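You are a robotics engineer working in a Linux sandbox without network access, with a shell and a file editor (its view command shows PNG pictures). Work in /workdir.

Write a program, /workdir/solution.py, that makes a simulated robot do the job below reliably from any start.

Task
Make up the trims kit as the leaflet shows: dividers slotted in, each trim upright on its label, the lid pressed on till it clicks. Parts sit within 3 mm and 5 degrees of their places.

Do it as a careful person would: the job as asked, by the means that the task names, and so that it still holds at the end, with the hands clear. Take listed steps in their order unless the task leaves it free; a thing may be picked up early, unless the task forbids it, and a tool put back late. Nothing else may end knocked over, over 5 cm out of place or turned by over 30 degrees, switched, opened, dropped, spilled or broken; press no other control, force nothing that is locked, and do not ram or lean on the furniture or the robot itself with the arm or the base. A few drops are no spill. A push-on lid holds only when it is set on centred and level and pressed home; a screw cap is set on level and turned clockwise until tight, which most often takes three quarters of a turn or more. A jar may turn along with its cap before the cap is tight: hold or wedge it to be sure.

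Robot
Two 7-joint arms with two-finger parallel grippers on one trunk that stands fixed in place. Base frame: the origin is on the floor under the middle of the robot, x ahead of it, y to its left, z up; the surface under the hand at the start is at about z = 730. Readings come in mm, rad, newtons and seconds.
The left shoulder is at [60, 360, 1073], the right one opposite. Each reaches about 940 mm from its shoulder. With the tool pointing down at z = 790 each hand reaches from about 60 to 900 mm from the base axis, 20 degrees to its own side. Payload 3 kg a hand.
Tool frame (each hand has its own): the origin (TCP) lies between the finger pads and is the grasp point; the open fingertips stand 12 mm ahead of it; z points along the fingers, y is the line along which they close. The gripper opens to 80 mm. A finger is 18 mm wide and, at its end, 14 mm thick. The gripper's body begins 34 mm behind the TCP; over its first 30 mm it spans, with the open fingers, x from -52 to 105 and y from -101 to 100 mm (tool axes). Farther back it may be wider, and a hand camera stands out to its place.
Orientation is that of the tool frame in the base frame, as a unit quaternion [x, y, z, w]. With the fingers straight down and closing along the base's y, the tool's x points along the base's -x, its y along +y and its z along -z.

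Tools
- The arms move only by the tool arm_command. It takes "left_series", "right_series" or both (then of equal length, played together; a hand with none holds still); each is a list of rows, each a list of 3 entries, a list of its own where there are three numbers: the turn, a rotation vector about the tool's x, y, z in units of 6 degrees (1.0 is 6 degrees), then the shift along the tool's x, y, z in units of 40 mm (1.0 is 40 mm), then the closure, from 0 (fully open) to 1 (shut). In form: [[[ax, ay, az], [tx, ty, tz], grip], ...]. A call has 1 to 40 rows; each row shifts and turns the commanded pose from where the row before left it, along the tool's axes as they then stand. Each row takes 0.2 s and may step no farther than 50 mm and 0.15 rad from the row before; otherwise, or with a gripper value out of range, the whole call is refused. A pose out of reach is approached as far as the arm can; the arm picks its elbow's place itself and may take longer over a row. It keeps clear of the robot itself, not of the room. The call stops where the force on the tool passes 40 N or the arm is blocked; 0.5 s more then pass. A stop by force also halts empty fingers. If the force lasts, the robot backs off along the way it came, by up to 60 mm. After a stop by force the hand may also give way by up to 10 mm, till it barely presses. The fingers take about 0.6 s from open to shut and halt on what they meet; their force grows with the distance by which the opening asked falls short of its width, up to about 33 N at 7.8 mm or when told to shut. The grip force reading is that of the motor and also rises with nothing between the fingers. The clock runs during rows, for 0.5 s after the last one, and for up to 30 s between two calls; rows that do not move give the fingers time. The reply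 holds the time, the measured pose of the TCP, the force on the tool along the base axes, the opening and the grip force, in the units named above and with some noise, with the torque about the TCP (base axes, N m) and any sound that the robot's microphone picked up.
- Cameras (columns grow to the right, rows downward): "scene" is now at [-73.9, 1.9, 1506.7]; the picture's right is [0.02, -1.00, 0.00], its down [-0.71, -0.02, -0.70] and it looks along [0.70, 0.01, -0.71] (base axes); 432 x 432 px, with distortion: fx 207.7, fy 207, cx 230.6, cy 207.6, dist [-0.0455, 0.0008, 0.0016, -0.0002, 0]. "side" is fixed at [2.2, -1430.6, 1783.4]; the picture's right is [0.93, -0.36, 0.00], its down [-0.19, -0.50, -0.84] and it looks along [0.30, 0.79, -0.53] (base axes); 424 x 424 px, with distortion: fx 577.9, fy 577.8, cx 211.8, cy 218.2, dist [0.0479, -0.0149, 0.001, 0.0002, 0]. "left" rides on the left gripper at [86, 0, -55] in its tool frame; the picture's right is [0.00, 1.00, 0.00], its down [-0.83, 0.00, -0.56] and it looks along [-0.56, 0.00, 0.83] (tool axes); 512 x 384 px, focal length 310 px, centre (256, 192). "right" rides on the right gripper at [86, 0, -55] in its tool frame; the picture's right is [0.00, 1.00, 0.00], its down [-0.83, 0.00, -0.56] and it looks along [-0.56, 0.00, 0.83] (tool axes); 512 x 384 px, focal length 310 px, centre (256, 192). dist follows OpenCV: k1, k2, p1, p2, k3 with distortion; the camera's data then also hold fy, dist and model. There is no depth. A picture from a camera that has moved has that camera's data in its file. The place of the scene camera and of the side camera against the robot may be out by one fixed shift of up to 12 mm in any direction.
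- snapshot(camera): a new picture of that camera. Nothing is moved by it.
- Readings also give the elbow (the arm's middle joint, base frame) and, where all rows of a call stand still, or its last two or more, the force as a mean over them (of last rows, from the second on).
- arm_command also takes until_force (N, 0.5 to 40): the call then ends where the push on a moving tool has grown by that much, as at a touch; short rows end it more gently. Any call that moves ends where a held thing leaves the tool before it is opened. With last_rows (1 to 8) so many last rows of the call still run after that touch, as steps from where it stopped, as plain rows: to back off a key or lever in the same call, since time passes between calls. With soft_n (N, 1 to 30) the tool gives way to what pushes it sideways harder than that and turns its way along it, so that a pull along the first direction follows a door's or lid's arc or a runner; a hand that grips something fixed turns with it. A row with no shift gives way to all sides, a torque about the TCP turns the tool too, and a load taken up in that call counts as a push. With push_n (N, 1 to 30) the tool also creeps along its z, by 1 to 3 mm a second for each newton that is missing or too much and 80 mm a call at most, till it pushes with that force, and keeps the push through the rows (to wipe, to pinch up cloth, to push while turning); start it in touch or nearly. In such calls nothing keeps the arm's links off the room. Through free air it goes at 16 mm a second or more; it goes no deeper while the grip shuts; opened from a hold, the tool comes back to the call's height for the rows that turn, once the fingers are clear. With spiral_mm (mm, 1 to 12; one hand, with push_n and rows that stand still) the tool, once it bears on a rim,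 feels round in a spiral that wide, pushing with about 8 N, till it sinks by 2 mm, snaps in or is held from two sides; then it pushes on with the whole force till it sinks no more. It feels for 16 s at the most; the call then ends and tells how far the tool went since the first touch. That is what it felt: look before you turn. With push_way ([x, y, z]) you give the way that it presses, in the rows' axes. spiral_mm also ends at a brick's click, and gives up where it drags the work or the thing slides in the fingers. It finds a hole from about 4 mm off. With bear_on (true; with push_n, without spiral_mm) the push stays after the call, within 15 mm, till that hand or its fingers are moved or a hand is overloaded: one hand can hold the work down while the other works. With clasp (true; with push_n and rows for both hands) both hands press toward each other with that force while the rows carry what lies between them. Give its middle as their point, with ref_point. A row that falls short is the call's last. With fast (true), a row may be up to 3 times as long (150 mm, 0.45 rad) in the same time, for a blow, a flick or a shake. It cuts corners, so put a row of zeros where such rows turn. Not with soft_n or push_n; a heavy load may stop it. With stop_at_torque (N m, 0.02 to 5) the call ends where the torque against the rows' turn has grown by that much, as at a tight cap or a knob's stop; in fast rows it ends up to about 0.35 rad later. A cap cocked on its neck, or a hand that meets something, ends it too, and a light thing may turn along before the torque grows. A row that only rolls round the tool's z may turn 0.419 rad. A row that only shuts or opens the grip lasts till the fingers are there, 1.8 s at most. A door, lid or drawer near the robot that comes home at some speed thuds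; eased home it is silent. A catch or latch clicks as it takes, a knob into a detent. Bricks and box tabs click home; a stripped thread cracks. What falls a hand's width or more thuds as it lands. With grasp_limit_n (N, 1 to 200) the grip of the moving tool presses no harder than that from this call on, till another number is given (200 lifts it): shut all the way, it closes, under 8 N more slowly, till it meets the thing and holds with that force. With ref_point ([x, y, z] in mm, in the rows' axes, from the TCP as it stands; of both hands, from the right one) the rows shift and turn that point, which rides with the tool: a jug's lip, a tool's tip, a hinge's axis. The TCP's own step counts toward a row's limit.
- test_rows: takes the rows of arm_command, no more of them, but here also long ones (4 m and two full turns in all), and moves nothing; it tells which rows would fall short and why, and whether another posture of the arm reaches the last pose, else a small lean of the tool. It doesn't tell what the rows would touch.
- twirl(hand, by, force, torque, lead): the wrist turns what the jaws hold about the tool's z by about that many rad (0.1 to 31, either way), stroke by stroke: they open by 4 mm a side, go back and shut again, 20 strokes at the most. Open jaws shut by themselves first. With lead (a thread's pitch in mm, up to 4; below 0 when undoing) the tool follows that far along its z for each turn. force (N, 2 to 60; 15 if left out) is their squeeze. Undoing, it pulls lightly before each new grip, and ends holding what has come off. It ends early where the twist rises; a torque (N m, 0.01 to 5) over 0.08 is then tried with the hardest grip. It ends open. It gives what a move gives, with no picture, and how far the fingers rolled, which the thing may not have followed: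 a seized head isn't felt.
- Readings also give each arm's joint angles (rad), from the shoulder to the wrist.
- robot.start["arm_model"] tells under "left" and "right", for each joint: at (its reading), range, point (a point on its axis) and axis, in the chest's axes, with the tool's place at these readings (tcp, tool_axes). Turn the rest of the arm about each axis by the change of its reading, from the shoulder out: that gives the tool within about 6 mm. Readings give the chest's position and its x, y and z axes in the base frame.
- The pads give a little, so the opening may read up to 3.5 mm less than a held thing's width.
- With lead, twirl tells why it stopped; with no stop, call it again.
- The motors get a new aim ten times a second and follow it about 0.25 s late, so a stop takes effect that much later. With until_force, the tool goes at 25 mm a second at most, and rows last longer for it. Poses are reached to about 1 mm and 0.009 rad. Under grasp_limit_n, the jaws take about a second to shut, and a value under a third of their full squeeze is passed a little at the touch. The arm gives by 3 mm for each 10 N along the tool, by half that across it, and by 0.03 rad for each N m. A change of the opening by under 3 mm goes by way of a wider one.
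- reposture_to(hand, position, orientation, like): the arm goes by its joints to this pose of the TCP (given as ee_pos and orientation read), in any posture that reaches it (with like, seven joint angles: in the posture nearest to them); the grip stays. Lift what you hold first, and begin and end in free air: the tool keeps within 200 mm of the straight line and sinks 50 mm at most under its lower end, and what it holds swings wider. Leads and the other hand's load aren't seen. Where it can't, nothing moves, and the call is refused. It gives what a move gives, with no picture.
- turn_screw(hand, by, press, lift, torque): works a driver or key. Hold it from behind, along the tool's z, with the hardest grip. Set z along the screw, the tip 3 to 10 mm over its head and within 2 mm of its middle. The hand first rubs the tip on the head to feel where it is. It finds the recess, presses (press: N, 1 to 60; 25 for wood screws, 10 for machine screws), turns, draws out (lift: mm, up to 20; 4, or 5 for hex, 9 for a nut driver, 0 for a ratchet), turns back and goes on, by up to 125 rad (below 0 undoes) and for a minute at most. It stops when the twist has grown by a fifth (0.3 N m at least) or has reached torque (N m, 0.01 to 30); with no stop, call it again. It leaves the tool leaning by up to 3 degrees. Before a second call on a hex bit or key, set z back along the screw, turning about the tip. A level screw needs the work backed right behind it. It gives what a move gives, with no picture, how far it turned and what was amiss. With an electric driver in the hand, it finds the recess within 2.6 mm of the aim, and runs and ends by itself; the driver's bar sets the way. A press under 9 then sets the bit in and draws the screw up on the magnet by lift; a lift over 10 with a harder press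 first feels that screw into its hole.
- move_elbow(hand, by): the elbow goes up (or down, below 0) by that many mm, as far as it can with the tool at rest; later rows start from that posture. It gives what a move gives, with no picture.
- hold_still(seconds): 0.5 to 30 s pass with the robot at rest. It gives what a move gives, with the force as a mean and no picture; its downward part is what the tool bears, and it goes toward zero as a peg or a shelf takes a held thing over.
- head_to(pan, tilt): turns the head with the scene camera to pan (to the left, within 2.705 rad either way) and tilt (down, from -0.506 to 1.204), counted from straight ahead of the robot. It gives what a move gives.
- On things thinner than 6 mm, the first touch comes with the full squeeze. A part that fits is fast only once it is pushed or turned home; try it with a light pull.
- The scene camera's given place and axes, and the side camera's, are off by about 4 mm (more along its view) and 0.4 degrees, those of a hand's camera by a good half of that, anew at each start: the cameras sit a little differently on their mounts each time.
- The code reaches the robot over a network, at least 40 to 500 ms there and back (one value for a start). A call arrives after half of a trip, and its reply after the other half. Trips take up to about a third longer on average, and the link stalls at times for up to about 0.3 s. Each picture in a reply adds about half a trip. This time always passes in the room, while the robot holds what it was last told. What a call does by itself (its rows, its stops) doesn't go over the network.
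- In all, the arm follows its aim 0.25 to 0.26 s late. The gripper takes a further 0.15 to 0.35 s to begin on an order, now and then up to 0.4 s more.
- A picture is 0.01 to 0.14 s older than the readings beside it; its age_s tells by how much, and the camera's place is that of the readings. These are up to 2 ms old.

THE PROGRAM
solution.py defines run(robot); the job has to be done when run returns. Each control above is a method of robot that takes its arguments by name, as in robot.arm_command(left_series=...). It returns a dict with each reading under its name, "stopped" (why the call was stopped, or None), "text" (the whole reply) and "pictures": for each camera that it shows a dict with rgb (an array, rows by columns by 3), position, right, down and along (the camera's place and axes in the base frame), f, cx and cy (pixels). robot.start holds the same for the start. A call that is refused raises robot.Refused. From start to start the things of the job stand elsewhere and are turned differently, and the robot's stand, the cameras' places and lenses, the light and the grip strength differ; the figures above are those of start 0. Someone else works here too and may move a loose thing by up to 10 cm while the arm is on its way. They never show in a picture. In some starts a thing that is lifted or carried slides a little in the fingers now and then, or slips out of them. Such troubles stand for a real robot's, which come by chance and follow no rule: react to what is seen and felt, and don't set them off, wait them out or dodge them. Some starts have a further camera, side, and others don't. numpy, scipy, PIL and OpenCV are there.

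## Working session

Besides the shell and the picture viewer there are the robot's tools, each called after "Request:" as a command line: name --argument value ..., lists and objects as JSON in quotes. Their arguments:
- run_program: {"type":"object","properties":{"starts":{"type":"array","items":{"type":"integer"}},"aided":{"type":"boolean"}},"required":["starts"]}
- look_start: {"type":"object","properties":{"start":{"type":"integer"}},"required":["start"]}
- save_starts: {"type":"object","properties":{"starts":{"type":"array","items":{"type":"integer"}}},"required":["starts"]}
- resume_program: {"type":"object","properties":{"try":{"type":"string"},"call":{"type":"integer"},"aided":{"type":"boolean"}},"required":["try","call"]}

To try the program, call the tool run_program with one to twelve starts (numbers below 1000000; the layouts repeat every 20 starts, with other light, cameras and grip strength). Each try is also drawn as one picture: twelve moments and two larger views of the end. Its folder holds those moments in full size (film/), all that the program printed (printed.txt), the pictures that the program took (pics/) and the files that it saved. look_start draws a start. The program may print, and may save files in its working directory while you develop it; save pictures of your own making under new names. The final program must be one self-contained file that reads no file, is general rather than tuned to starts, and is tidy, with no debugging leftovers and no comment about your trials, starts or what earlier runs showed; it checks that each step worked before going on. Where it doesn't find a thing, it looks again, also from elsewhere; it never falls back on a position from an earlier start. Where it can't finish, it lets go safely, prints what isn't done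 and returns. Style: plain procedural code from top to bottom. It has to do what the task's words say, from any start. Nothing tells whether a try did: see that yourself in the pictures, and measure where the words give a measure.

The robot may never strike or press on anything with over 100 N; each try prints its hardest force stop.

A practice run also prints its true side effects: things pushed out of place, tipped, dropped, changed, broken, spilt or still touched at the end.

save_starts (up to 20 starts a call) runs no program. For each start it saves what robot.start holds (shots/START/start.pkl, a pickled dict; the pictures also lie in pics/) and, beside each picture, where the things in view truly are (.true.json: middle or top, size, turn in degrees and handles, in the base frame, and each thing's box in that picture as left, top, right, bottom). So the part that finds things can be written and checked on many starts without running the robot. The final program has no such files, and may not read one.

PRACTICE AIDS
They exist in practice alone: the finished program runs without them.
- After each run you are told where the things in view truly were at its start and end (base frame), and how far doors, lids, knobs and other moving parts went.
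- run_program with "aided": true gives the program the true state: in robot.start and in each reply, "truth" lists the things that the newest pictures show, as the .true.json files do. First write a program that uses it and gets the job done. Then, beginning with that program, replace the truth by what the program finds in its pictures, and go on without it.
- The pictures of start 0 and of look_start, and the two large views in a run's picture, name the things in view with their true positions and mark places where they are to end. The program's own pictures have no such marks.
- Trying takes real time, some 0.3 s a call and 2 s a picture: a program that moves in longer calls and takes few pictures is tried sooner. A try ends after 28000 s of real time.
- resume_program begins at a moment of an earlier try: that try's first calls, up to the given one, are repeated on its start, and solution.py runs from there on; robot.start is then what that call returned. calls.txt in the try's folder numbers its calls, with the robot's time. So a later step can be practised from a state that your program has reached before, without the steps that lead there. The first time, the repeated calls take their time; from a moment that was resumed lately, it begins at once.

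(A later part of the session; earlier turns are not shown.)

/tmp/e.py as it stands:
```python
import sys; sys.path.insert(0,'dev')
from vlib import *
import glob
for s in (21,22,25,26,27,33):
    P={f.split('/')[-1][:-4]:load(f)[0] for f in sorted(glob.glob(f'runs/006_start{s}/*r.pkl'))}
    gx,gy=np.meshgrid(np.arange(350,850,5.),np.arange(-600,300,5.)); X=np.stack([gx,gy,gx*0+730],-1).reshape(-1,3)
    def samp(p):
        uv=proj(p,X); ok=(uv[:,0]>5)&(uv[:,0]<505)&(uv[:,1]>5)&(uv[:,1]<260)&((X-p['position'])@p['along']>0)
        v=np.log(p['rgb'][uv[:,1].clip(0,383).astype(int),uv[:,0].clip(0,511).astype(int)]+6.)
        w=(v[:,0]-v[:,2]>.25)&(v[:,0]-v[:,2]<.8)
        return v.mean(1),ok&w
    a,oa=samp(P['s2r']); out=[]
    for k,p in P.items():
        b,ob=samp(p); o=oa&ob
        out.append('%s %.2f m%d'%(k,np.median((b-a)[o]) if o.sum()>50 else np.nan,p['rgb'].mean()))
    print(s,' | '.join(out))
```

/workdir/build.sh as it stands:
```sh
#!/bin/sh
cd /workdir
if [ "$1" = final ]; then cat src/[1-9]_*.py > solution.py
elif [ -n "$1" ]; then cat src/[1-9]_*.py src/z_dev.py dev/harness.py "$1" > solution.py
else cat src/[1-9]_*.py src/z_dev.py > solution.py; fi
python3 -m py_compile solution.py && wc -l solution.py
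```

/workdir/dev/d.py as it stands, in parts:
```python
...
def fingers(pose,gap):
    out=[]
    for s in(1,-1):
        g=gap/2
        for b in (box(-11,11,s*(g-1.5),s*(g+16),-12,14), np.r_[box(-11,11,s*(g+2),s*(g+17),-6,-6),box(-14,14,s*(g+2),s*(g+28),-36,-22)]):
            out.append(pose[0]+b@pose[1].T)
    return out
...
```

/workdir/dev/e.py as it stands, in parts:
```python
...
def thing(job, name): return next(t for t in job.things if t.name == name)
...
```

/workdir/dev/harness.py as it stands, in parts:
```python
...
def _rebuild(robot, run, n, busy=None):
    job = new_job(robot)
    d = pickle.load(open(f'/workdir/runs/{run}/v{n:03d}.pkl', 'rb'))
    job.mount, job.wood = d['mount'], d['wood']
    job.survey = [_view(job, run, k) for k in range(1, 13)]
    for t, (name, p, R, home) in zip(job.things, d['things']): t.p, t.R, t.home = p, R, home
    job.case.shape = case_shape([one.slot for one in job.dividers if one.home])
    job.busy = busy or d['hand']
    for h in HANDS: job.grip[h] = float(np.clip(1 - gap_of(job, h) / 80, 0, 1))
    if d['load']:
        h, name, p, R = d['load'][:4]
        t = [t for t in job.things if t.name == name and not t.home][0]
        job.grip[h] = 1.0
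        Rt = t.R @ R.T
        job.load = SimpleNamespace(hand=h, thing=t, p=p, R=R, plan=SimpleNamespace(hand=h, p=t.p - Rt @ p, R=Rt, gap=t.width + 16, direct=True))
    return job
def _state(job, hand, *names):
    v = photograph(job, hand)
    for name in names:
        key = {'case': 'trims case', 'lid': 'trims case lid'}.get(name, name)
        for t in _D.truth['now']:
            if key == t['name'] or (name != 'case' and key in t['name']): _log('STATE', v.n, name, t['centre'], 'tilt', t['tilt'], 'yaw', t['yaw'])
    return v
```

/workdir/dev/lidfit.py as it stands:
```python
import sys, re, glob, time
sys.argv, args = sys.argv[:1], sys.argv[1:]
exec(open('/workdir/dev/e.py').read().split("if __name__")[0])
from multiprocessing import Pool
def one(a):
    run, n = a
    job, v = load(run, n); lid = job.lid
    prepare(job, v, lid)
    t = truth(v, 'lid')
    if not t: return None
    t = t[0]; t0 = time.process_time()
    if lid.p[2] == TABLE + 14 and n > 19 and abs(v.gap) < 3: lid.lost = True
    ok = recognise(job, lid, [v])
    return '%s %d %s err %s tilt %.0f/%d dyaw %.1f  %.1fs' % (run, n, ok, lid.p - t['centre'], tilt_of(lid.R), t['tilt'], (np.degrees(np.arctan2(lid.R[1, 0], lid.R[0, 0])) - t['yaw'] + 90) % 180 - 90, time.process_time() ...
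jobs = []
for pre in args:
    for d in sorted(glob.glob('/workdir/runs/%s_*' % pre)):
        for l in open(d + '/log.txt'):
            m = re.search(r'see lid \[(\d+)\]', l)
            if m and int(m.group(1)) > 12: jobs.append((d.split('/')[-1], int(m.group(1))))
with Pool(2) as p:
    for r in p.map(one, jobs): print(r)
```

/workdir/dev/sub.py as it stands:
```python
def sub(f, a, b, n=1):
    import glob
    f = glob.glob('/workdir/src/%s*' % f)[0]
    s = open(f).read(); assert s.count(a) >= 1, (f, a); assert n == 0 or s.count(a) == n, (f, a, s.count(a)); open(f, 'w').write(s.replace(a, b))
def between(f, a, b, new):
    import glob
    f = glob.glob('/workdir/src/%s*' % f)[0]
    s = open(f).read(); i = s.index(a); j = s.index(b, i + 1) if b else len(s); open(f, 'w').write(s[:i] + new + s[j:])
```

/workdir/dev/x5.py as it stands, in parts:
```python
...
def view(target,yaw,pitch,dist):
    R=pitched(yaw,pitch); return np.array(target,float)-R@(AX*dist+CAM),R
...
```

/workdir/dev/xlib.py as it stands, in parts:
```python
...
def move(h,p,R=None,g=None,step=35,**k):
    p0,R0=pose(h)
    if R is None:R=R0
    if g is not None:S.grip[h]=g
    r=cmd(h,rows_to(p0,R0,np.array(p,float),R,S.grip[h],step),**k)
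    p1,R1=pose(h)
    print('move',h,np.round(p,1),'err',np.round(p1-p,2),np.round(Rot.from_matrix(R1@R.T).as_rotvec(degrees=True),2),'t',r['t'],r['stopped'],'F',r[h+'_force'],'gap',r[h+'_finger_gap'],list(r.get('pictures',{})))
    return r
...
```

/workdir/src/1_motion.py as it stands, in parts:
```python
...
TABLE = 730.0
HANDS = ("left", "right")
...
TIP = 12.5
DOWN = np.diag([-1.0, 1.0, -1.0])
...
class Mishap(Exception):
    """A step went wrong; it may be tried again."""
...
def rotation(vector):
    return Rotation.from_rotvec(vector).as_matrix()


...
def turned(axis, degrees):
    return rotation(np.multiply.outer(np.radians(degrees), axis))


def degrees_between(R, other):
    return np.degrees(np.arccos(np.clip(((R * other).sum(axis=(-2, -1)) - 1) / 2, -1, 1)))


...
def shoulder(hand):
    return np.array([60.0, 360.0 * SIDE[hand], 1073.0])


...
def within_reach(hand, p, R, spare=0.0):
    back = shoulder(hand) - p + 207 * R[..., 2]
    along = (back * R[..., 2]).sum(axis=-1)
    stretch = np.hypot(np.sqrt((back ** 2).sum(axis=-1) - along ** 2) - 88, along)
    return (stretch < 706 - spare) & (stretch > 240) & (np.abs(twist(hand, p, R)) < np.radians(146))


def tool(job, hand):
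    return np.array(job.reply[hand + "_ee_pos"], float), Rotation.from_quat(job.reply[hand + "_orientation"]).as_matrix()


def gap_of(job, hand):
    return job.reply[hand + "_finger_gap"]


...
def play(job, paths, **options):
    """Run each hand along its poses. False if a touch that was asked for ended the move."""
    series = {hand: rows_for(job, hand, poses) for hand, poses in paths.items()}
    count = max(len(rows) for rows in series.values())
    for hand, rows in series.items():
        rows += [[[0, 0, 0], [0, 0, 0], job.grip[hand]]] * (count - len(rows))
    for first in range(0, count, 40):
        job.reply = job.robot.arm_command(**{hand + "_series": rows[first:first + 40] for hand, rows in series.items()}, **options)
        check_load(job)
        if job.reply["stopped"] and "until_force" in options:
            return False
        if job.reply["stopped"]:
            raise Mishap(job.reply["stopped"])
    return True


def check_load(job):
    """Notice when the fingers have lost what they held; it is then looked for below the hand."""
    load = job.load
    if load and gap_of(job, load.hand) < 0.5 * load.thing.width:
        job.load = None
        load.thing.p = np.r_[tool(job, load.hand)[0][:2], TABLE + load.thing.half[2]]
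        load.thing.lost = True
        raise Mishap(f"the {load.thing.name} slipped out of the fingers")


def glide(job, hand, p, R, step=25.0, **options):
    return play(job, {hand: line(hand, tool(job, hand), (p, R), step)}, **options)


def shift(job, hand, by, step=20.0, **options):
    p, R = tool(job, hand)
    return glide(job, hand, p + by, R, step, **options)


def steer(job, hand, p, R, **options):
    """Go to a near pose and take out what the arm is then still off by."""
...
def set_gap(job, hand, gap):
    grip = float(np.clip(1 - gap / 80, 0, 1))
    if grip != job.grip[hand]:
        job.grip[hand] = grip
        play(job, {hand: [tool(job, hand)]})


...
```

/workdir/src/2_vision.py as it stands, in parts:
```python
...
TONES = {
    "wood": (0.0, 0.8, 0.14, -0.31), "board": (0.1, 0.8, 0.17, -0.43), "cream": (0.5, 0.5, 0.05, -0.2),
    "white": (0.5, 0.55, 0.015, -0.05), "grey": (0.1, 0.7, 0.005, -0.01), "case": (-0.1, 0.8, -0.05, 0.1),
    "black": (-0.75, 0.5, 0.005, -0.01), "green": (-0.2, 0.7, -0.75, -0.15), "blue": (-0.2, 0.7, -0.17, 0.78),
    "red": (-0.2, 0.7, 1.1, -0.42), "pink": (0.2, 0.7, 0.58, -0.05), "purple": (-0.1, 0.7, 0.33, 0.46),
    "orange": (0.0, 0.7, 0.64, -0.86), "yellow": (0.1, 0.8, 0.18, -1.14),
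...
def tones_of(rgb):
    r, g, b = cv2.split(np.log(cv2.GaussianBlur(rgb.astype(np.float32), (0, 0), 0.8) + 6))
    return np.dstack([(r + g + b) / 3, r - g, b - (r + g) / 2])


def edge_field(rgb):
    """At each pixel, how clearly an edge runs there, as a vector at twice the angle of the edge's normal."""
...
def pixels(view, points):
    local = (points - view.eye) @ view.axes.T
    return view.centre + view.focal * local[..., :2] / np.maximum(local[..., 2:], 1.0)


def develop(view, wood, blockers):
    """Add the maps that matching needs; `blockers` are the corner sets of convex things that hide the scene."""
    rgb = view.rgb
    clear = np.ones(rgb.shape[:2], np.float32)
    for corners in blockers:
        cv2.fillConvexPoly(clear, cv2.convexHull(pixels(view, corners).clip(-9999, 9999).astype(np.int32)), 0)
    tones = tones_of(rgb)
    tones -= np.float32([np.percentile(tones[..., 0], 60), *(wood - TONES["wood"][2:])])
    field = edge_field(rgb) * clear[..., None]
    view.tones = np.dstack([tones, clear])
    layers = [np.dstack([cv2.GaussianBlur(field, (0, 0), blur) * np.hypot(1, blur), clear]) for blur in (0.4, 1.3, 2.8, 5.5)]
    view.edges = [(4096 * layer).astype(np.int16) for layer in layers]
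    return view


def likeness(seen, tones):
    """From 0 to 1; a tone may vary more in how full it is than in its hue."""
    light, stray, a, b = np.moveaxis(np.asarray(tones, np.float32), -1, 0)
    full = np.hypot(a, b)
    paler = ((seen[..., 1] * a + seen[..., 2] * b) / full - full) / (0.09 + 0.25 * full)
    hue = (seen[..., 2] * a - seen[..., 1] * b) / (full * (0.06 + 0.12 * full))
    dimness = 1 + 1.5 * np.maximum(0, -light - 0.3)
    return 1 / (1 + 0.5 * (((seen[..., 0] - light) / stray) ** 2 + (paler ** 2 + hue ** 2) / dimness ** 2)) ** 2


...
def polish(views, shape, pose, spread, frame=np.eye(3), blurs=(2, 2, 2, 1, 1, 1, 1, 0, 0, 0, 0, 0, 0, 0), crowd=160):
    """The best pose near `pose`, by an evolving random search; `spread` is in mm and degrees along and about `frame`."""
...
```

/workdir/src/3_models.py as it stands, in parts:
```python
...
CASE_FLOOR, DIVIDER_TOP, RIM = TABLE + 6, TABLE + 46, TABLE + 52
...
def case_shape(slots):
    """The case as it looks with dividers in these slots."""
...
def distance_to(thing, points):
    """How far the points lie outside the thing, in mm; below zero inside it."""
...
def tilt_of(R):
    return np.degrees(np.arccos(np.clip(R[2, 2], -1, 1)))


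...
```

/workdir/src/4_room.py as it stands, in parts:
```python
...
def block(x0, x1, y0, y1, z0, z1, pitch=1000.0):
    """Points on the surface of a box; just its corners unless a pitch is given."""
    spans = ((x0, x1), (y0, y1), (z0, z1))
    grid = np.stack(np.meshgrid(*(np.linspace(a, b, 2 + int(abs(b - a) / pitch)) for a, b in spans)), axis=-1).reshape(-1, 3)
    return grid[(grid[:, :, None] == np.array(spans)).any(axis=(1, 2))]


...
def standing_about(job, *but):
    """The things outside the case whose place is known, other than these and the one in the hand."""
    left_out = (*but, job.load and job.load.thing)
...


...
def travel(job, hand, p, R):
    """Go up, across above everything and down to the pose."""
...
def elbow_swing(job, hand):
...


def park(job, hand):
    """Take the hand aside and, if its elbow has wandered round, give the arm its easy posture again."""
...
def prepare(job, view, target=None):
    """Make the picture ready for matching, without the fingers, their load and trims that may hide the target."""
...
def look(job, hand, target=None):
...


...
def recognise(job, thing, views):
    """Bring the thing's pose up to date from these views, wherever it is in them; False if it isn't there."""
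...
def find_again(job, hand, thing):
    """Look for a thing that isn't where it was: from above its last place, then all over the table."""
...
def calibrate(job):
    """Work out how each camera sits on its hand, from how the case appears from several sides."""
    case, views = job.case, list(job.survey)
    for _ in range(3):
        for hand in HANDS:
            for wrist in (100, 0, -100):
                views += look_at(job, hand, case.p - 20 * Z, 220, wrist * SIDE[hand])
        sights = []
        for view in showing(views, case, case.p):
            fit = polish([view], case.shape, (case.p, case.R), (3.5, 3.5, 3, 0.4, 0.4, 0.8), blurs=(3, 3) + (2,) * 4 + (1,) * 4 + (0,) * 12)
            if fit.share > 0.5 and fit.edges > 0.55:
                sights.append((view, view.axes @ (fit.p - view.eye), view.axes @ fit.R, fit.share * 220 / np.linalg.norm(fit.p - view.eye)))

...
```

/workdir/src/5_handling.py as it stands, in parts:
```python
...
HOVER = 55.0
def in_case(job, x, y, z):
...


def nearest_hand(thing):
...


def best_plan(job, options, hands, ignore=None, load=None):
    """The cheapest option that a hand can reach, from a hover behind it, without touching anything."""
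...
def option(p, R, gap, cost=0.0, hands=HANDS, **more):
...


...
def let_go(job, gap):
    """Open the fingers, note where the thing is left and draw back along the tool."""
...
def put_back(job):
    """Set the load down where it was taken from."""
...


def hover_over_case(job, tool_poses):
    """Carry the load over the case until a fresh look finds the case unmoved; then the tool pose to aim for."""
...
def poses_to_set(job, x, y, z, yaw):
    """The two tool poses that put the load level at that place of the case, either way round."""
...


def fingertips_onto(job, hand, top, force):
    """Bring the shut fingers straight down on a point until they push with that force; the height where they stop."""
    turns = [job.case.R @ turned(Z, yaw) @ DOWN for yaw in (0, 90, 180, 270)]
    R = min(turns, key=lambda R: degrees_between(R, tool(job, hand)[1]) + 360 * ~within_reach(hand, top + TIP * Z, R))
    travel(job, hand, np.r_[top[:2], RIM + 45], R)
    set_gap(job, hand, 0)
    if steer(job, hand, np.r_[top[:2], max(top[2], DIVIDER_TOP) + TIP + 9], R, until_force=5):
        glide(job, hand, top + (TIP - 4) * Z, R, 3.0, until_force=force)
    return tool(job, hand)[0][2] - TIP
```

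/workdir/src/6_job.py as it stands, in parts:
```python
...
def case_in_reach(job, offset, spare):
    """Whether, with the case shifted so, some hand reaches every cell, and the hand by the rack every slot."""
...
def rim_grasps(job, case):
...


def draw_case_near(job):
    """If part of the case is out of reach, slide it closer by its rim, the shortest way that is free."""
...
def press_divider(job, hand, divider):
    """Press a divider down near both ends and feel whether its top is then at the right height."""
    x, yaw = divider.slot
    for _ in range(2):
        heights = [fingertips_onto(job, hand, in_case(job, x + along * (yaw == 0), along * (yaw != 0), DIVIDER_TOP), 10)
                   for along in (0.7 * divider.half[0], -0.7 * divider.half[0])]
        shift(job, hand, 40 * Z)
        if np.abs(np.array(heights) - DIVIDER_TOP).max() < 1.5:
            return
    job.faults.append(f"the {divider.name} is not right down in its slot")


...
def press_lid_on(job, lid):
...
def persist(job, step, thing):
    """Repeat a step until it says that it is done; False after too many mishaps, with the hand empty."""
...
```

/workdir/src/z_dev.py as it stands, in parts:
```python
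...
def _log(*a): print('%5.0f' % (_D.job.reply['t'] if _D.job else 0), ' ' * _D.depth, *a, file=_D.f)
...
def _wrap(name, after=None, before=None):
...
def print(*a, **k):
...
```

```bash
cd /workdir && cat > /tmp/p2.py <<'EOF'
import sys; sys.path.insert(0, '/workdir/dev')
from sub import *
# ---- motion
sub('1_', '''    """Run each hand along its poses. False if a touch that was asked for ended the move."""''',
 '''    """Run each hand along its poses. False if the options' feeling for a touch ended the move."""''')
sub('1_', '''        check_load(job)
        if job.reply["stopped"] and "until_force" in options:
''', '''        job.clicked |= any(word in job.reply["text"].partition("heard")[2] for word in ("snap", "click"))
        check_load(job)
        if job.reply["stopped"] and options:
''')
between('1_', 'def check_load(', 'def glide(', '''def check_load(job):
    """Notice when the fingers have lost what they held; it is then looked for a little way back along the carry."""
    load = job.load
    if load and gap_of(job, load.hand) < 0.5 * load.width:
        job.load = None
        here = tool(job, load.hand)[0]
        back = (load.plan.p - here)[:2]
        load.thing.p = np.r_[here[:2] + back * 80 / max(80, np.linalg.norm(back)), TABLE + load.thing.half[2]]
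        load.thing.lost = True
        raise Mishap(f"the {load.thing.name} slipped out of the fingers")


''')
# ---- vision
between('2_', 'def develop(', 'def likeness(', '''def hide(view, blockers):
    """A copy of the view in which convex things, given by their corners, count as unseen."""
    maps = [layer.copy() for layer in [view.tones] + view.edges]
    for corners in blockers:
        hull = cv2.convexHull(pixels(view, corners).clip(-9999, 9999).astype(np.int32))
        for layer in maps:
            cv2.fillConvexPoly(layer, hull, 0)
    return SimpleNamespace(**{**vars(view), "tones": maps[0], "edges": maps[1:]})


def develop(view, wood, blockers):
    """Add the maps that matching needs; `blockers` are the corner sets of convex things that hide the scene."""
    rgb = view.rgb
    clear = np.ones(rgb.shape[:2], np.float32)
    for corners in blockers:
        cv2.fillConvexPoly(clear, cv2.convexHull(pixels(view, corners).clip(-9999, 9999).astype(np.int32)), 0)
    tones = tones_of(rgb)
    tones -= np.float32([np.percentile(tones[..., 0], 60), *(wood - TONES["wood"][2:])])
    field = edge_field(rgb) * clear[..., None]
    view.tones = np.dstack([tones, clear])
    layers = [np.dstack([cv2.GaussianBlur(field, (0, 0), blur) * np.hypot(1, blur), clear]) for blur in (0.4, 1.3, 2.8, 5.5)]
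    view.edges = [(4096 * layer).astype(np.int16) for layer in layers]
    return view


''')
EOF
grep -h "heard" runs/01[0-7]_*/log.txt | sed 's/^ *[0-9]* *//' | sort | uniq -c | sort -rn | head; grep -n "heard" -r runs/014_start11/calls.txt | head -3
```

```text
     14 REPLY ['heard: snap']
```

```bash
cd /workdir && python3 - <<'EOF'
s = open('/tmp/p2.py').read()
s = s[:s.index("# ---- vision")]
s += r'''
# ---- vision
between('2_', 'def develop(', 'def likeness(', """def develop(view, wood):
    \"\"\"Add the picture's tones, with the wood's as the yardstick, and its edges.\"\"\"
    tones = tones_of(view.rgb)
    tones -= np.float32([np.percentile(tones[..., 0], 60), *(wood - TONES["wood"][2:])])
    view.tones, view.field = np.dstack([tones, np.ones_like(tones[..., 0])]), edge_field(view.rgb)
    return view


def hide(view, blockers):
    \"\"\"A copy of the view, ready for matching, in which convex things, given by their corners, count as unseen.\"\"\"
    clear = view.tones[..., 3].copy()
    for corners in blockers:
        cv2.fillConvexPoly(clear, cv2.convexHull(pixels(view, corners).clip(-9999, 9999).astype(np.int32)), 0)
    field = view.field * clear[..., None]
    layers = [np.dstack([cv2.GaussianBlur(field, (0, 0), blur) * np.hypot(1, blur), clear]) for blur in (0.4, 1.3, 2.8, 5.5)]
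    maps = dict(tones=np.dstack([view.tones[..., :3], clear]), edges=[(4096 * layer).astype(np.int16) for layer in layers])
    return SimpleNamespace(**{**vars(view), **maps})


""")
sub('3_', """def showing(views""", """def hull_of(trim):
    return trim.p + trim.opaque[0] @ trim.R.T


def showing(views""")
sub('3_', """    found = []
    for view in views:
""", """    if thing.shape.turned:
        views = [hide(view, [hull_of(other) for other in others if other.shape.turned and (other.p - view.eye) @ view.axes[2] > 30])
                 for view in views]
    found = []
    for view in views:
""")
sub('4_', "[other.p + other.opaque[0] @ other.R.T for other in standing_about(job, target)", "[hull_of(other) for other in standing_about(job, target)")
sub('4_', "return develop(view, job.wood[view.hand], blockers)", "return hide(develop(view, job.wood[view.hand]), blockers)")
# ---- handling
between('5_', 'def option(', 'def let_go(', """def option(p, R, gap, cost=0.0, hands=HANDS, **more):
    return SimpleNamespace(p=p, R=R, gap=gap, cost=cost, hands=hands, **{"other_end": False, "endwise": False, "direct": False, **more})


def hover_over(job, thing, grasps):
    \"\"\"Choose a grasp and hover behind it until a fresh look finds the thing where that grasp expects it; None if there is no grasp.\"\"\"
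    last = None
    for _ in range(7):
        if thing.lost or thing.p is None:
            find_again(job, nearest_hand(thing), thing)
            last = None
        plan = best_plan(job, grasps(job, thing), HANDS, ignore=thing)
        if not plan:
            return None
        if last and last.hand == plan.hand and np.linalg.norm(plan.p - last.p) < 14 and degrees_between(plan.R, last.R) < 20:
            return plan
        travel(job, plan.hand, plan.p - HOVER * plan.R[:, 2], plan.R)
        set_gap(job, plan.hand, plan.gap)
        thing.lost = not recognise(job, thing, [look(job, plan.hand, thing)])
        last = plan
    raise Mishap(f"the {thing.name} could not be pinned down")


def grasp(job, thing, plan):
    \"\"\"From the hover, take the thing and lift it; job.load then tells how it sits in the hand.\"\"\"
    hand, back = plan.hand, -HOVER * plan.R[:, 2]
    width = 2 * thing.half[2] if plan.endwise else thing.width
    set_gap(job, hand, plan.gap)
    glide(job, hand, plan.p + 0.65 * back, plan.R)
    if not steer(job, hand, plan.p, plan.R, until_force=4) and np.linalg.norm(tool(job, hand)[0] - plan.p) > 2.5:
        shift(job, hand, back)
        raise Mishap(f"the fingers met something on the way to the {thing.name}")
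    set_gap(job, hand, 0)
    if not max(0.5 * width, width - 4.5) < gap_of(job, hand) < width + 2:
        set_gap(job, hand, plan.gap)
        shift(job, hand, back)
        raise Mishap(f"the fingers did not close on the {thing.name}")
    p, R = tool(job, hand)
    held_R = R.T @ thing.R @ turned(X, 180 * plan.other_end)
    if plan.endwise:
        square = turned(X, -90 * np.sign(held_R[1, 2]))
    else:
        square = turned(Y, np.degrees(np.arctan2(-held_R[0, 2], -held_R[2, 2]))) @ DOWN @ turned(Z, 180 * (held_R[1, 1] < 0))
    job.load = SimpleNamespace(hand=hand, thing=thing, p=R.T @ (thing.p - p) * (1, 0, 1), R=square, width=width, plan=plan)
    shift(job, hand, 12 * Z, 4.0)


def feel_load(job, view):
    \"\"\"Measure from the picture how a trim really sits between the fingers.\"\"\"
    load = job.load
    if not load.thing.shape.turned:
        return
    p, R = view.tool
    views = [prepare(job, view, load.thing)]
    fits = [polish(views, load.thing.shape, (p + R @ load.p, R @ load.R), (1.5 * loose, 0.3, 1.5 * loose, 0, 2.5 * loose, 0), R,
                   (3, 3, 2, 2, 2, 2) + (1,) * 7) for loose in (0.4, 1.5, 3.5)]
    fit = max(fits, key=lambda one: one.merit + 0.08 * (one is fits[0]))
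    seen_p, seen_R = R.T @ (fit.p - p), R.T @ fit.R
    if fit.edges > 0.3 and (np.linalg.norm(seen_p - load.p) > 2.5 or degrees_between(seen_R, load.R) > 3):
        load.p, load.R = seen_p, seen_R


""")
sub('5_', """def fingertips_onto(""", """def feel_for_seat(job):
    \"\"\"Bear down lightly with the load and circle until it drops in.\"\"\"
    hand = job.load.hand
    p, R = tool(job, hand)
    play(job, {hand: [(p, R)] * 2}, push_n=9, spiral_mm=8, push_way=(R.T @ -Z).tolist())


def fingertips_onto(""")
# ---- job
between('6_', 'def rim_grasps(', '# ---------------------------------------------------------------- the dividers', """def rim_grasps(job, case):
    places = [(x, y, 0) for x in (-91, -30, 30, 91) for y in (-67.5, 67.5)] + [(x, y, 90) for x in (-123.5, 123.5) for y in (-33, 33)]
    return [option(in_case(job, x, y, RIM + TIP - 5.5), case.R @ turned(Z, yaw + half_turn) @ DOWN, 18.0, np.hypot(x, y) / 8)
            for x, y, yaw in places for half_turn in (0, 180)]


def slide_case(job, clear_of=None):
    \"\"\"Slide the case by its rim, the shortest free way, to where all of it is in reach and it is well clear of that thing.\"\"\"
    case = job.case
    plan = hover_over(job, case, rim_grasps)
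    skirt = case.p + block(-125, 125, -69, 69, -22, -10, 10) @ case.R.T
    others = standing_about(job, case)
    allowed = [min(8.0, distance_to(other, skirt).min() - 0.5) for other in others]
    offsets = sorted((np.array([x, y, 0.0]) for x in range(-200, 101, 10) for y in range(-200, 201, 10)), key=np.linalg.norm)
    for offset in offsets if plan else ():
        swept = skirt + np.linspace(0, 1, 15)[:, None, None] * offset
        if (case_in_reach(job, offset, 18) and within_reach(plan.hand, plan.p + offset, plan.R)
                and (not clear_of or distance_to(case, clear_of.p - offset) > distance_to(case, clear_of.p) + 35)
                and all(distance_to(other, swept).min() > least for other, least in zip(others, allowed))):
            break
    else:
        raise Mishap("there is no free way to slide the case")
    if glide(job, plan.hand, plan.p, plan.R, 5.0, until_force=4):
        set_gap(job, plan.hand, 0)
        if gap_of(job, plan.hand) > 1.5:
            shift(job, plan.hand, offset, 5.0, until_force=9)
            case.p = case.p + (tool(job, plan.hand)[0] - plan.p) * (1, 1, 0)
    set_gap(job, plan.hand, plan.gap)
    shift(job, plan.hand, HOVER * Z)
    if not recognise(job, case, [look(job, plan.hand)]):
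        find_again(job, plan.hand, case)
    if not case_in_reach(job, np.zeros(3), 4):
        raise Mishap("the case did not come along")


def pick_up(job, thing, grasps):
    \"\"\"Take the thing, having first slid the case if that is partly out of reach or stands in the hand's way.\"\"\"
    if job.busy and elbow_swing(job, job.busy) > 1.4:
        park(job, job.busy)
    if not case_in_reach(job, np.zeros(3), 4):
        slide_case(job)
    for second_look in (False, True):
        plan = hover_over(job, thing, grasps)
        if plan:
            return grasp(job, thing, plan)
        if second_look and distance_to(job.case, thing.p) < 130:
            slide_case(job, thing)
        thing.lost = True
    raise Mishap(f"no hand can get at the {thing.name}")


""")
between('6_', 'def slot_divider(', 'def press_divider(', """def way_into_slot(job, p, R):
    \"\"\"Tool poses that dip the divider's nearer end into the case, slide it up to its wall, and level and lower it.\"\"\"
    load = job.load
    half_length = load.thing.half[0]
    along = R @ load.R[:, 0]
    along *= np.sign(along @ (shoulder(load.hand) - p))
    level = p + (DIVIDER_TOP - CASE_FLOOR) * Z
    corner = level + R @ load.p + half_length * along - 20 * Z
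    tip = rotation(np.cross(Z, along) * 6.5 / half_length)
    dipped = corner + tip @ (level - corner)
    return [(dipped - 3 * along + 12 * Z, tip @ R), (dipped - 3 * along, tip @ R), (dipped + 2.5 * along, tip @ R),
            (level + 2.2 * along, R), (p + 1.5 * along - 6 * Z, R)]


def slot_divider(job, divider):
    \"\"\"Lower the divider into its slot by feel; one that will not go down goes back to be taken up afresh.\"\"\"
    x, yaw = divider.slot
    if not job.load:
        pick_up(job, divider, divider_grasps)
    hand = job.load.hand
    p, R = hover_over_case(job, lambda: poses_to_set(job, x, 0, CASE_FLOOR + 20, yaw))
    for pose in way_into_slot(job, p, R):
        glide(job, hand, *pose, 5.0, until_force=9)
    if tool(job, hand)[0][2] > p[2] + 12:
        feel_for_seat(job)
    proud = tool(job, hand)[0][2] - p[2]
    if proud > 12:
        put_back(job)
        raise Mishap(f"the {divider.name} does not go into its slot")
    let_go(job, 12)
    divider.p, divider.home = in_case(job, x, 0, CASE_FLOOR + 20), True
    job.case.shape = case_shape([one.slot for one in job.dividers if one.home])
    if abs(proud) > 1.5:
        press_divider(job, hand, divider)
    return True


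""")
sub('6_', """                    options += [option(trim.p + (top - 11) * frame[:, 2] - back * R[:, 2], R, gap, cost + cramp + back,
                                       other_end=other_end, direct=False) for back in (0, 4, 8)]
""", """                    options += [option(trim.p + (top - 11) * frame[:, 2] - back * R[:, 2], R, gap, cost + cramp + back ** 2 / 5,
                                       other_end=other_end) for back in range(0, 17 if upright and abs(slant) < 40 else 9, 4)]
""")
sub('6_', """placers, direct=True))
    return options
""", """placers, direct=True))
    return options + (endwise_grasps(trim) if tilt_of(trim.R) > 75 else [])
""")
sub('6_', """def trim_grasps(""", """def endwise_grasps(trim):
    \"\"\"Grasps by the two ends, for a trim that lies alongside something.\"\"\"
    heading = np.degrees(np.arctan2(trim.R[1, 2], trim.R[0, 2]))
    turns = [turned(Z, heading + quarter) @ DOWN @ turned(Y, slant) for quarter in (90, -90) for slant in range(-45, 46, 15)]
    return [option(trim.p - back * R[:, 2], R, 2 * trim.half[2] + spare, 300 + 0.4 * tilt_of(-R) + back - spare, endwise=True)
            for R in turns for back in (0, 4, 8, 12) for spare in (16, 9)]


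def trim_grasps(""")
sub('6_', "    slant = np.degrees(np.arctan2(-load.R[0, 2], -load.R[2, 2]))", "    slant = 90 if load.plan.endwise else np.degrees(np.arctan2(-load.R[0, 2], -load.R[2, 2]))")
sub('6_', "R, 2 * trim.half[0] + 20, cost + extra", "R, load.width + 20, cost + extra")
sub('6_', """            draw_case_near(job)
            pick_up(job, trim""", """            pick_up(job, trim""")
between('6_', 'def press_lid_on(', '# ---------------------------------------------------------------- the whole job', """def press_lid_on(job, lid):
    \"\"\"Set the lid on the rim, feel for its seat if it stays high, and press it till it clicks.\"\"\"
    if not job.load:
        pick_up(job, lid, lid_grasps)
    hand = job.load.hand
    p, R = hover_over_case(job, lambda: poses_to_set(job, 0, 0, RIM - 6 + lid.half[2], 0))
    job.clicked = False
    if steer(job, hand, p + 13 * Z, R, until_force=6):
        glide(job, hand, p - 8 * Z, R, 2.0, until_force=6)
    if not job.clicked and tool(job, hand)[0][2] > p[2] + 2.2:
        feel_for_seat(job)
    for force in (28, 34):
        if not job.clicked:
            shift(job, hand, -16 * Z, 2.0, until_force=force)
    if not job.clicked:
        raise Mishap("the lid does not click on")
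    let_go(job, 40)
    lid.home = True
    return True


""")
sub('6_', "survey=[], faults=[])", "survey=[], faults=[], clicked=False)")
sub('6_', """            if all([persist(job, place_trim, trim) for trim in job.trims]):
""", """            left_over = [trim for trim in job.trims if not persist(job, place_trim, trim)]
            if all([persist(job, place_trim, trim) for trim in left_over]):
""")
sub('6_', "for _ in range(12):\n        try:", "for _ in range(16):\n        try:")
sub('6_', "mishaps == 5", "mishaps == 6")
# ---- dev hooks
sub('z_', "_wrap('pick_up', lambda r, job, t, g: _log('held', t.name, gap_of(job, r.hand),", "_wrap('grasp', lambda r, job, t, g: _log('held', t.name, 'ENDWISE' * g.endwise, gap_of(job, g.hand),")
sub('z_', "if L.thing.width < 5:", "if not L.thing.shape.turned:")
sub('z_', "'put_back', 'check_trims')", "'put_back', 'check_trims', 'slide_case', 'feel_for_seat')")
'''
open('/tmp/p2.py', 'w').write(s)
EOF
python3 /tmp/p2.py && sed -i 's/job.load = SimpleNamespace(hand=h, thing=t, p=p, R=R, plan=SimpleNamespace(hand=h, p=t.p - Rt @ p, R=Rt, gap=t.width + 16, direct=True))/job.load = SimpleNamespace(hand=h, thing=t, p=p, R=R, width=t.width, plan=option(t.p - Rt @ p, Rt, t.width + 16, hand=h, direct=True))/' dev/harness.py && sed -i 's/^    prepare(job, v, lid)/    v = prepare(job, v, lid)/' dev/lidfit.py && ./build.sh
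cat > dev/x3.py <<'EOF'
def run(robot):
    job = _rebuild(robot, '014_start10', 20)
    for d, wrong in zip(job.dividers, (6, -6, 6, 0)):
        if not job.load: pick_up(job, d, divider_grasps)
        job.load.p = job.load.p + wrong * X
        _log('SABOTAGE', wrong)
        persist(job, slot_divider, d)
        _state(job, 'right', d.name, 'case')
EOF
./build.sh dev/x3.py
```

```text
1479 solution.py
1517 solution.py
```

Request:
resume_program --try "014_start10" --call 52 --aided true

```text
start 10: the program crashed; ended at 405 s after 142 calls; force stops 0; side effects: none; picture: runs/018_start10/film.png
truly, at the start (base frame, mm): trims case middle [531.0, 1.0, 756.0], turned -19.0 degrees; long divider middle [558.0, -305.0, 758.0], turned -90.0 degrees; short divider middle [591.0, -245.0, 758.0], turned -90.0 degrees; short divider middle [621.0, -365.0, 758.0], turned -90.0 degrees; short divider middle [651.0, -245.0, 758.0], turned -90.0 degrees; small white spool middle [580.0, 512.0, 749.0], turned -173.0 degrees; small red spool middle [779.0, 395.0, 757.0], turned -101.0 degrees; small blue spool middle [785.0, 327.0, 757.0], turned -16.0 degrees; needle tube middle [471.0, 402.0, 749.0], turned 39.0 degrees; elastic roll middle [749.0, 267.0, 753.0], turned 113.0 degrees; size label roll middle [715.0, -87.0, 745.0], turned 164.0 degrees; orange button pot middle [417.0, 234.0, 748.0], turned 89.0 degrees; press stud tin middle [592.0, 239.0, 752.0], turned -122.0 degrees; trims case lid middle [794.0, -430.0, 749.0], turned -107.0 degrees; small pink spool middle [578.0, 359.0, 757.0], turned -90.0 degrees; purple button pot middle [653.0, 427.0, 756.0], turned -90.0 degrees
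truly, at the end (base frame, mm): trims case middle [491.0, -194.0, 756.0], turned -111.0 degrees; long divider middle [576.0, -294.0, 736.0], turned -117.0 degrees; short divider middle [514.0, -138.0, 759.0], turned -21.0 degrees; short divider middle [679.0, -526.0, 758.0], turned -65.0 degrees; short divider middle [526.0, -153.0, 737.0], turned -112.0 degrees; small white spool middle [580.0, 512.0, 749.0], turned -173.0 degrees; small red spool middle [779.0, 395.0, 757.0], turned -101.0 degrees; small blue spool middle [785.0, 327.0, 757.0], turned -16.0 degrees; needle tube middle [471.0, 402.0, 749.0], turned 39.0 degrees; elastic roll middle [749.0, 267.0, 753.0], turned 113.0 degrees; size label roll middle [715.0, -87.0, 745.0], turned 164.0 degrees; orange button pot middle [417.0, 234.0, 748.0], turned 89.0 degrees; press stud tin middle [592.0, 239.0, 752.0], turned -122.0 degrees; trims case lid middle [832.0, -498.0, 750.0], turned -94.0 degrees; trims kit parts board middle [711.0, -447.0, 740.0], turned -65.0 degrees; small pink spool middle [578.0, 359.0, 757.0], turned -90.0 degrees
the long divider does not go into its slot; trying again
the long divider does not go into its slot; trying again
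Traceback (most recent call last):
  File "solution.py", line 1513, in run
    if not job.load: pick_up(job, d, divider_grasps)
                     ~~~~~~~^^^^^^^^^^^^^^^^^^^^^^^^
  File "solution.py", line 1066, in pick_up
    raise Mishap(f"no hand can get at the {thing.name}")
<run_path>.Mishap: no hand can get at the short divider
```

```bash
cd /workdir && cat runs/018_start10/log.txt | cut -c1-200 | sed 's/  */ /g' | grep -v " plan " | head -70
```

```text
 124 SABOTAGE 6
 124 SLOT_DIVIDER long divider cpu 3 wall 2
 127 inhand 1 TRUE [-5.4 -0.4 -1. ] tilt 0
 127 see case [1] True [530.5 0.9 756. ] tilt 0 yaw -19.2 ['e0.91 t0.62 s0.47'] ERR [-0.5 -0.1 0. ] tilt 0 yaw -19.0
 134 stop right [524.6, 2.6, 791.6] [1.6, -0.6, 2.4] gap 2.5
 136 FEEL_FOR_SEAT cpu 3 wall 20
 136 REPLY ['the right tool went since the first touch: [-6.2, 0.1, -3.8]']
 154 PUT_BACK cpu 3 wall 47
 158 stop right [557.5, -303.5, 813.6] [0.6, 2.8, -1.3] gap 2.5
 160 let go [ 557.5 -303.5 813.6] gap 2.5 -> 19.0
 164 PRINT the long divider does not go into its slot; trying again
 164 SLOT_DIVIDER long divider cpu 3 wall 64
 167 see long divider [2] True [ 556.7 -310.2 798. ] tilt 0 yaw -89.3 ['e0.75 t0.52 s0.50'] ERR [ 0.7 -13.2 14. ] tilt 5 yaw -89.0
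 178 held long divider 2.0 [-0.3 0. 15. ] pitch -0.1
 182 inhand 3 TRUE [-13.2 0.2 13.7] tilt 5
 182 see case [3] False [530.5 0.9 756. ] tilt 0 yaw -19.2 ['e0.18 t0.50 s0.43 x', 'e0.23 t0.27 s0.26 x'] ERR [ 8.5 -4.1 -26. ] tilt 5 yaw -20.0
 182 FIND_AGAIN right case cpu 4 wall 87
 188 see case [4] False [530.5 0.9 756. ] tilt 0 yaw -19.2 ['e0.27 t0.40 s0.42 x', 'e0.23 t0.41 s0.28 x'] ERR [ 10.5 75.9 -150. ] tilt 5 yaw -97.0
 194 see case [5] False [530.5 0.9 756. ] tilt 0 yaw -19.2 ['e0.23 t0.43 s0.28 x', 'e0.31 t0.32 s0.42 x'] ERR [ -77.5 -3.1 -151. ] tilt 5 yaw 3.0
 202 see case [6] True [463.9 31.1 756. ] tilt 0 yaw -170.7 ['e0.91 t0.61 s0.64', 'e0.60 t0.21 s0.35 x'] ERR [-0.1 1.1 0. ] tilt 0 yaw -171.0
 206 inhand 7 TRUE [-13.4 -0.2 14.1] tilt 4
 206 see case [7] True [463.7 30.8 756. ] tilt 0 yaw -170.7 ['e0.85 t0.62 s0.47'] ERR [-0.3 0.8 0. ] tilt 0 yaw -171.0
 212 stop right [460.8, 30.9, 807.4] [-0.1, -1.0, 0.6] gap 2.1
 214 FEEL_FOR_SEAT cpu 7 wall 132
 214 REPLY ['the right tool went since the first touch: [3.9, -4.3, -1.1]']
 231 PUT_BACK cpu 7 wall 150
 239 let go [ 556.2 -310.7 810.8] gap 2.0 -> 17.0
 243 PRINT the long divider does not go into its slot; trying again
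 243 SLOT_DIVIDER long divider cpu 7 wall 161
 244 see long divider [8] True [ 571.8 -347.8 758. ] tilt 0 yaw 62.8 ['e0.43 t0.61 s0.48', 'e0.20 t0.60 s0.50 x'] ERR [ -4.2 -53.8 22. ] tilt 92 yaw -117.0
 248 see long divider [9] True [ 560.4 -366.8 758. ] tilt 0 yaw 62.9 ['e0.47 t0.59 s0.47', 'e0.39 t0.57 s0.52'] ERR [-15.6 -72.8 22. ] tilt 92 yaw -117.0
 251 see long divider [10] True [ 680.3 -458.2 758. ] tilt 0 yaw 114.9 ['e0.50 t0.51 s0.27', 'e0.42 t0.53 s0.50'] ERR [ 104.3 -164.2 22. ] tilt 92 yaw -117.0
 256 see long divider [11] True [ 681.4 -460.1 758. ] tilt 0 yaw 115.2 ['e0.48 t0.45 s0.50'] ERR [ 105.4 -166.1 22. ] tilt 92 yaw -117.0
 269 held long divider 2.3 [ 0.7 0. 14.9] pitch 0.2
 274 inhand 12 TRUE [ 59.5 339.2 76.8] tilt 92
 274 see case [12] False [463.7 30.8 756. ] tilt 0 yaw -170.7 ['e0.14 t0.33 s0.11 x', 'e0.13 t0.19 s0.21 x'] ERR [-25.3 224.8 0. ] tilt 0 yaw -111.0
 274 FIND_AGAIN right case cpu 10 wall 200
 280 see case [13] True [ 488.7 -194.6 756. ] tilt 0 yaw -110.6 ['e0.81 t0.50 s0.18', 'e0.31 t0.39 s0.22 x'] ERR [-0.3 -0.6 0. ] tilt 0 yaw -111.0
 284 inhand 14 TRUE [ 63.4 -117.5 76.7] tilt 92
 284 see case [14] True [ 489. -194.1 756. ] tilt 0 yaw -110.7 ['e0.89 t0.63 s0.45'] ERR [ 0. -0.1 0. ] tilt 0 yaw -111.0
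 291 stop right [489.2, -194.2, 771.1] [-0.4, 0.2, 0.6] gap 2.3
 294 let go [ 489.2 -194.2 771.1] gap 2.3 -> 12.0
 298 STATE 15 long divider [576.0, -294.0, 736.0] tilt 92 yaw -117.0
 298 STATE 15 case [489.0, -194.0, 756.0] tilt 0 yaw -111.0
 304 see short divider [16] False [ 621.1 -365.1 758. ] tilt 0 yaw 89.8 ['e0.31 t0.62 s0.59 x', 'e0.26 t0.57 s0.43 x'] ERR [ -4.9 112.9 0. ] tilt 0 yaw -58.0
 304 FIND_AGAIN right short divider cpu 11 wall 242
 308 see short divider [17] True [ 625.8 -478.5 758. ] tilt 0 yaw 121.8 ['e0.73 t0.55 s0.66', 'e0.55 t0.63 s0.61'] ERR [-0.2 -0.5 0. ] tilt 0 yaw -58.0
 314 see short divider [18] True [ 625.5 -478.2 758. ] tilt 0 yaw 121.8 ['e0.96 t0.61 s0.51'] ERR [-0.5 -0.2 0. ] tilt 0 yaw -58.0
 326 held short divider 2.5 [-13.6 0. 14.7] pitch -0.3
 326 SABOTAGE -6
 326 SLOT_DIVIDER short divider cpu 12 wall 267
 331 inhand 19 TRUE [ 6.2 0.3 -0.1] tilt 0
 331 see case [19] True [ 489.2 -193.9 756. ] tilt 0 yaw -110.7 ['e0.63 t0.57 s0.53'] ERR [0.2 0.1 0. ] tilt 0 yaw -111.0
 337 stop right [526.8, -142.5, 813.9] [-2.0, 1.1, 3.5] gap 2.6
 338 FEEL_FOR_SEAT cpu 12 wall 287
 338 REPLY ['the right tool went since the first touch: [-1.2, 0.9, -39.0]', 'stopped in row 2 (right hand): it sank and bears again, or is held from two sides; the commanded pose is now the measu
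 338 stop right [526.2, -142.4, 773.9] [0.0, -0.3, 0.4] gap 2.4
 343 let go [ 526.2 -142.4 773.9] gap 2.4 -> 12.0
 356 stop right [553.2, -152.3, 791.0] [-0.2, 0.4, 0.2] gap 0.0
 358 fingertips [ 553.4 -153. 776. ] 778.5
 367 stop right [468.9, -120.6, 789.2] [-1.2, 0.9, 1.1] gap 0.0
 370 fingertips [ 468.3 -120.8 776. ] 776.7
 380 stop right [554.4, -153.2, 791.1] [0.2, -0.1, 1.7] gap 0.0
 383 fingertips [ 553.4 -153. 776. ] 778.6
 389 stop right [468.8, -119.4, 789.2] [0.2, -0.6, 0.8] gap 0.0
 391 fingertips [ 468.3 -120.8 776. ] 776.7
 394 STATE 20 short divider [514.0, -138.0, 759.0] tilt 3 yaw -21.0
 394 STATE 20 short divider [679.0, -526.0, 758.0] tilt 0 yaw -65.0
 394 STATE 20 short divider [526.0, -153.0, 737.0] tilt 90 yaw -112.0
 394 STATE 20 case [491.0, -194.0, 756.0] tilt 0 yaw -111.0
```

```bash
cd /workdir && cat > /tmp/p3.py <<'EOF'
import sys; sys.path.insert(0, '/workdir/dev')
from sub import *
sub('6_', '"""Lower the divider into its slot by feel; one that will not go down goes back to be taken up afresh."""',
 '"""Lower the divider into its slot by feel. One that sticks part way is pressed down, since it would lift the case."""')
sub('6_', '''    if proud > 12:
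        put_back(job)
        raise Mishap(f"the {divider.name} does not go into its slot")
''', '''    if proud > 40:
        raise Mishap(f"the {divider.name} does not go into its slot")
''')
sub('6_', "DIVIDER_TOP), 10)\n", "DIVIDER_TOP), 16)\n")
sub('6_', "    for _ in range(2):\n        heights", "    for _ in range(3):\n        heights")
sub('5_', '''    travel(job, hand, np.r_[top[:2], RIM + 45], R)
    set_gap(job, hand, 0)
    if steer(job, hand, np.r_[top[:2], max(top[2], DIVIDER_TOP) + TIP + 9], R, until_force=5):
        glide(job, hand, top + (TIP - 4) * Z, R, 3.0, until_force=force)
''', '''    travel(job, hand, np.r_[top[:2], RIM + HOVER], R)
    set_gap(job, hand, 0)
    steer(job, hand, np.r_[top[:2], max(top[2], DIVIDER_TOP) + TIP + 9], R, until_force=5)
    glide(job, hand, top + (TIP - 8) * Z, R, 3.0, until_force=force)
''')
EOF
python3 /tmp/p3.py
cat > dev/x3.py <<'EOF'
def run(robot):
    job = _rebuild(robot, '014_start10', 20)
    for d, wrong in zip(job.dividers, (6, -6, 6, 5)):
        if not job.load: pick_up(job, d, divider_grasps)
        job.load.p = job.load.p + wrong * X
        _log('SABOTAGE', wrong)
        persist(job, slot_divider, d)
        _state(job, 'right', d.name, 'case')
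        if job.faults: return print(job.faults)
EOF
./build.sh dev/x3.py
```

```text
1517 solution.py
```

Request:
resume_program --try "014_start10" --call 52 --aided true

```text
start 10: the program ran to its end; ended at 250 s after 59 calls; force stops 0; side effects: trims short1 is still touched; picture: runs/019_start10/film.png
truly, at the start (base frame, mm): trims case middle [531.0, 1.0, 756.0], turned -19.0 degrees; long divider middle [558.0, -305.0, 758.0], turned -90.0 degrees; short divider middle [591.0, -245.0, 758.0], turned -90.0 degrees; short divider middle [621.0, -365.0, 758.0], turned -90.0 degrees; short divider middle [651.0, -245.0, 758.0], turned -90.0 degrees; small white spool middle [580.0, 512.0, 749.0], turned -173.0 degrees; small red spool middle [779.0, 395.0, 757.0], turned -101.0 degrees; small blue spool middle [785.0, 327.0, 757.0], turned -16.0 degrees; needle tube middle [471.0, 402.0, 749.0], turned 39.0 degrees; elastic roll middle [749.0, 267.0, 753.0], turned 113.0 degrees; size label roll middle [715.0, -87.0, 745.0], turned 164.0 degrees; orange button pot middle [417.0, 234.0, 748.0], turned 89.0 degrees; press stud tin middle [592.0, 239.0, 752.0], turned -122.0 degrees; trims case lid middle [794.0, -430.0, 749.0], turned -107.0 degrees; small pink spool middle [578.0, 359.0, 757.0], turned -90.0 degrees; purple button pot middle [653.0, 427.0, 756.0], turned -90.0 degrees
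truly, at the end (base frame, mm): trims case middle [476.0, -75.0, 756.0], turned 8.0 degrees; long divider middle [476.0, -75.0, 756.0], turned 8.0 degrees; short divider middle [591.0, -245.0, 758.0], turned -90.0 degrees; short divider middle [432.0, -82.0, 840.0], turned -109.0 degrees; short divider middle [651.0, -245.0, 758.0], turned -90.0 degrees; small white spool middle [580.0, 512.0, 749.0], turned -173.0 degrees; small red spool middle [779.0, 395.0, 757.0], turned -101.0 degrees; small blue spool middle [785.0, 327.0, 757.0], turned -16.0 degrees; needle tube middle [471.0, 402.0, 749.0], turned 39.0 degrees; elastic roll middle [749.0, 267.0, 753.0], turned 113.0 degrees; size label roll middle [715.0, -87.0, 745.0], turned 164.0 degrees; orange button pot middle [417.0, 234.0, 748.0], turned 89.0 degrees; press stud tin middle [592.0, 239.0, 752.0], turned -122.0 degrees; trims case lid middle [794.0, -430.0, 749.0], turned -107.0 degrees; small pink spool middle [578.0, 359.0, 757.0], turned -90.0 degrees; purple button pot middle [653.0, 427.0, 756.0], turned -90.0 degrees
['the short divider is not right down in its slot']
```

```bash
cd /workdir && cat runs/019_start10/log.txt | cut -c1-150 | sed 's/  */ /g' | grep -v -E " plan | see " | head -70
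```

```text
 124 SABOTAGE 6
 124 SLOT_DIVIDER long divider cpu 2 wall 1
 127 inhand 1 TRUE [-5.6 -0.3 -0.6] tilt 0
 134 stop right [524.1, 3.5, 771.1] [-0.5, 0.3, 0.5] gap 2.7
 137 let go [524.1 3.5 771.1] gap 2.7 -> 12.0
 141 STATE 2 long divider [524.0, 3.0, 756.0] tilt 0 yaw -19.0
 141 STATE 2 case [523.0, 4.0, 756.0] tilt 0 yaw -19.0
 158 held short divider 2.3 [-13.7 0. 15. ] pitch -0.4
 158 SABOTAGE -6
 158 SLOT_DIVIDER short divider cpu 3 wall 48
 162 inhand 4 TRUE [6.2 0. 4. ] tilt 3
 168 stop right [456.5, -1.2, 811.8] [-0.4, -0.3, -0.6] gap 2.4
 170 stop right [456.9, -1.5, 806.9] [-0.4, -1.2, -0.1] gap 2.4
 171 FEEL_FOR_SEAT cpu 4 wall 65
 171 REPLY ['the right tool went since the first touch: [1.8, -6.8, -3.9]']
 189 let go [459.1 -8. 802.2] gap 2.4 -> 12.0
 196 stop right [480.3, 64.9, 829.8] [0.0, -2.6, 3.4] gap 0.0
 198 stop right [481.1, 67.6, 830.2] [0.3, -0.4, 1.5] gap 0.0
 200 fingertips [480.3 66.5 776. ] 817.7
 203 stop right [449.4, -21.2, 817.1] [-0.4, -0.7, 0.2] gap 0.0
 205 stop right [450.3, -20.6, 816.9] [-1.2, -0.9, 1.6] gap 0.0
 207 fingertips [450.3 -19.4 776. ] 804.4
 211 stop right [479.8, 67.4, 829.9] [0.4, 0.2, 0.3] gap 0.0
 212 stop right [481.7, 67.0, 826.8] [-0.2, 1.0, 1.2] gap 0.0
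 215 fingertips [480.3 66.5 776. ] 814.3
 217 stop right [449.4, -18.7, 828.9] [0.7, 0.5, -0.1] gap 0.0
 219 stop right [451.7, -16.8, 794.5] [-0.3, 0.1, 0.6] gap 0.0
 223 fingertips [450.3 -19.4 776. ] 782.0
 236 fingertips [480.3 66.5 776. ] 775.1
 239 JOINTS right [0.351, 0.36, 0.335, 2.351, -0.246, 0.447, -0.344] short [-2.6 -2.6 -8.7]
 245 stop right [450.3, -18.3, 794.5] [-0.7, 0.2, 1.3] gap 0.0
 247 fingertips [450.3 -19.4 776. ] 782.0
 249 STATE 5 short divider [591.0, -245.0, 758.0] tilt 0 yaw -90.0
 249 STATE 5 short divider [432.0, -82.0, 840.0] tilt 32 yaw -109.0
 249 STATE 5 short divider [651.0, -245.0, 758.0] tilt 0 yaw -90.0
 249 STATE 5 case [476.0, -75.0, 756.0] tilt 0 yaw 8.0
 249 PRINT ['the short divider is not right down in its slot']
```

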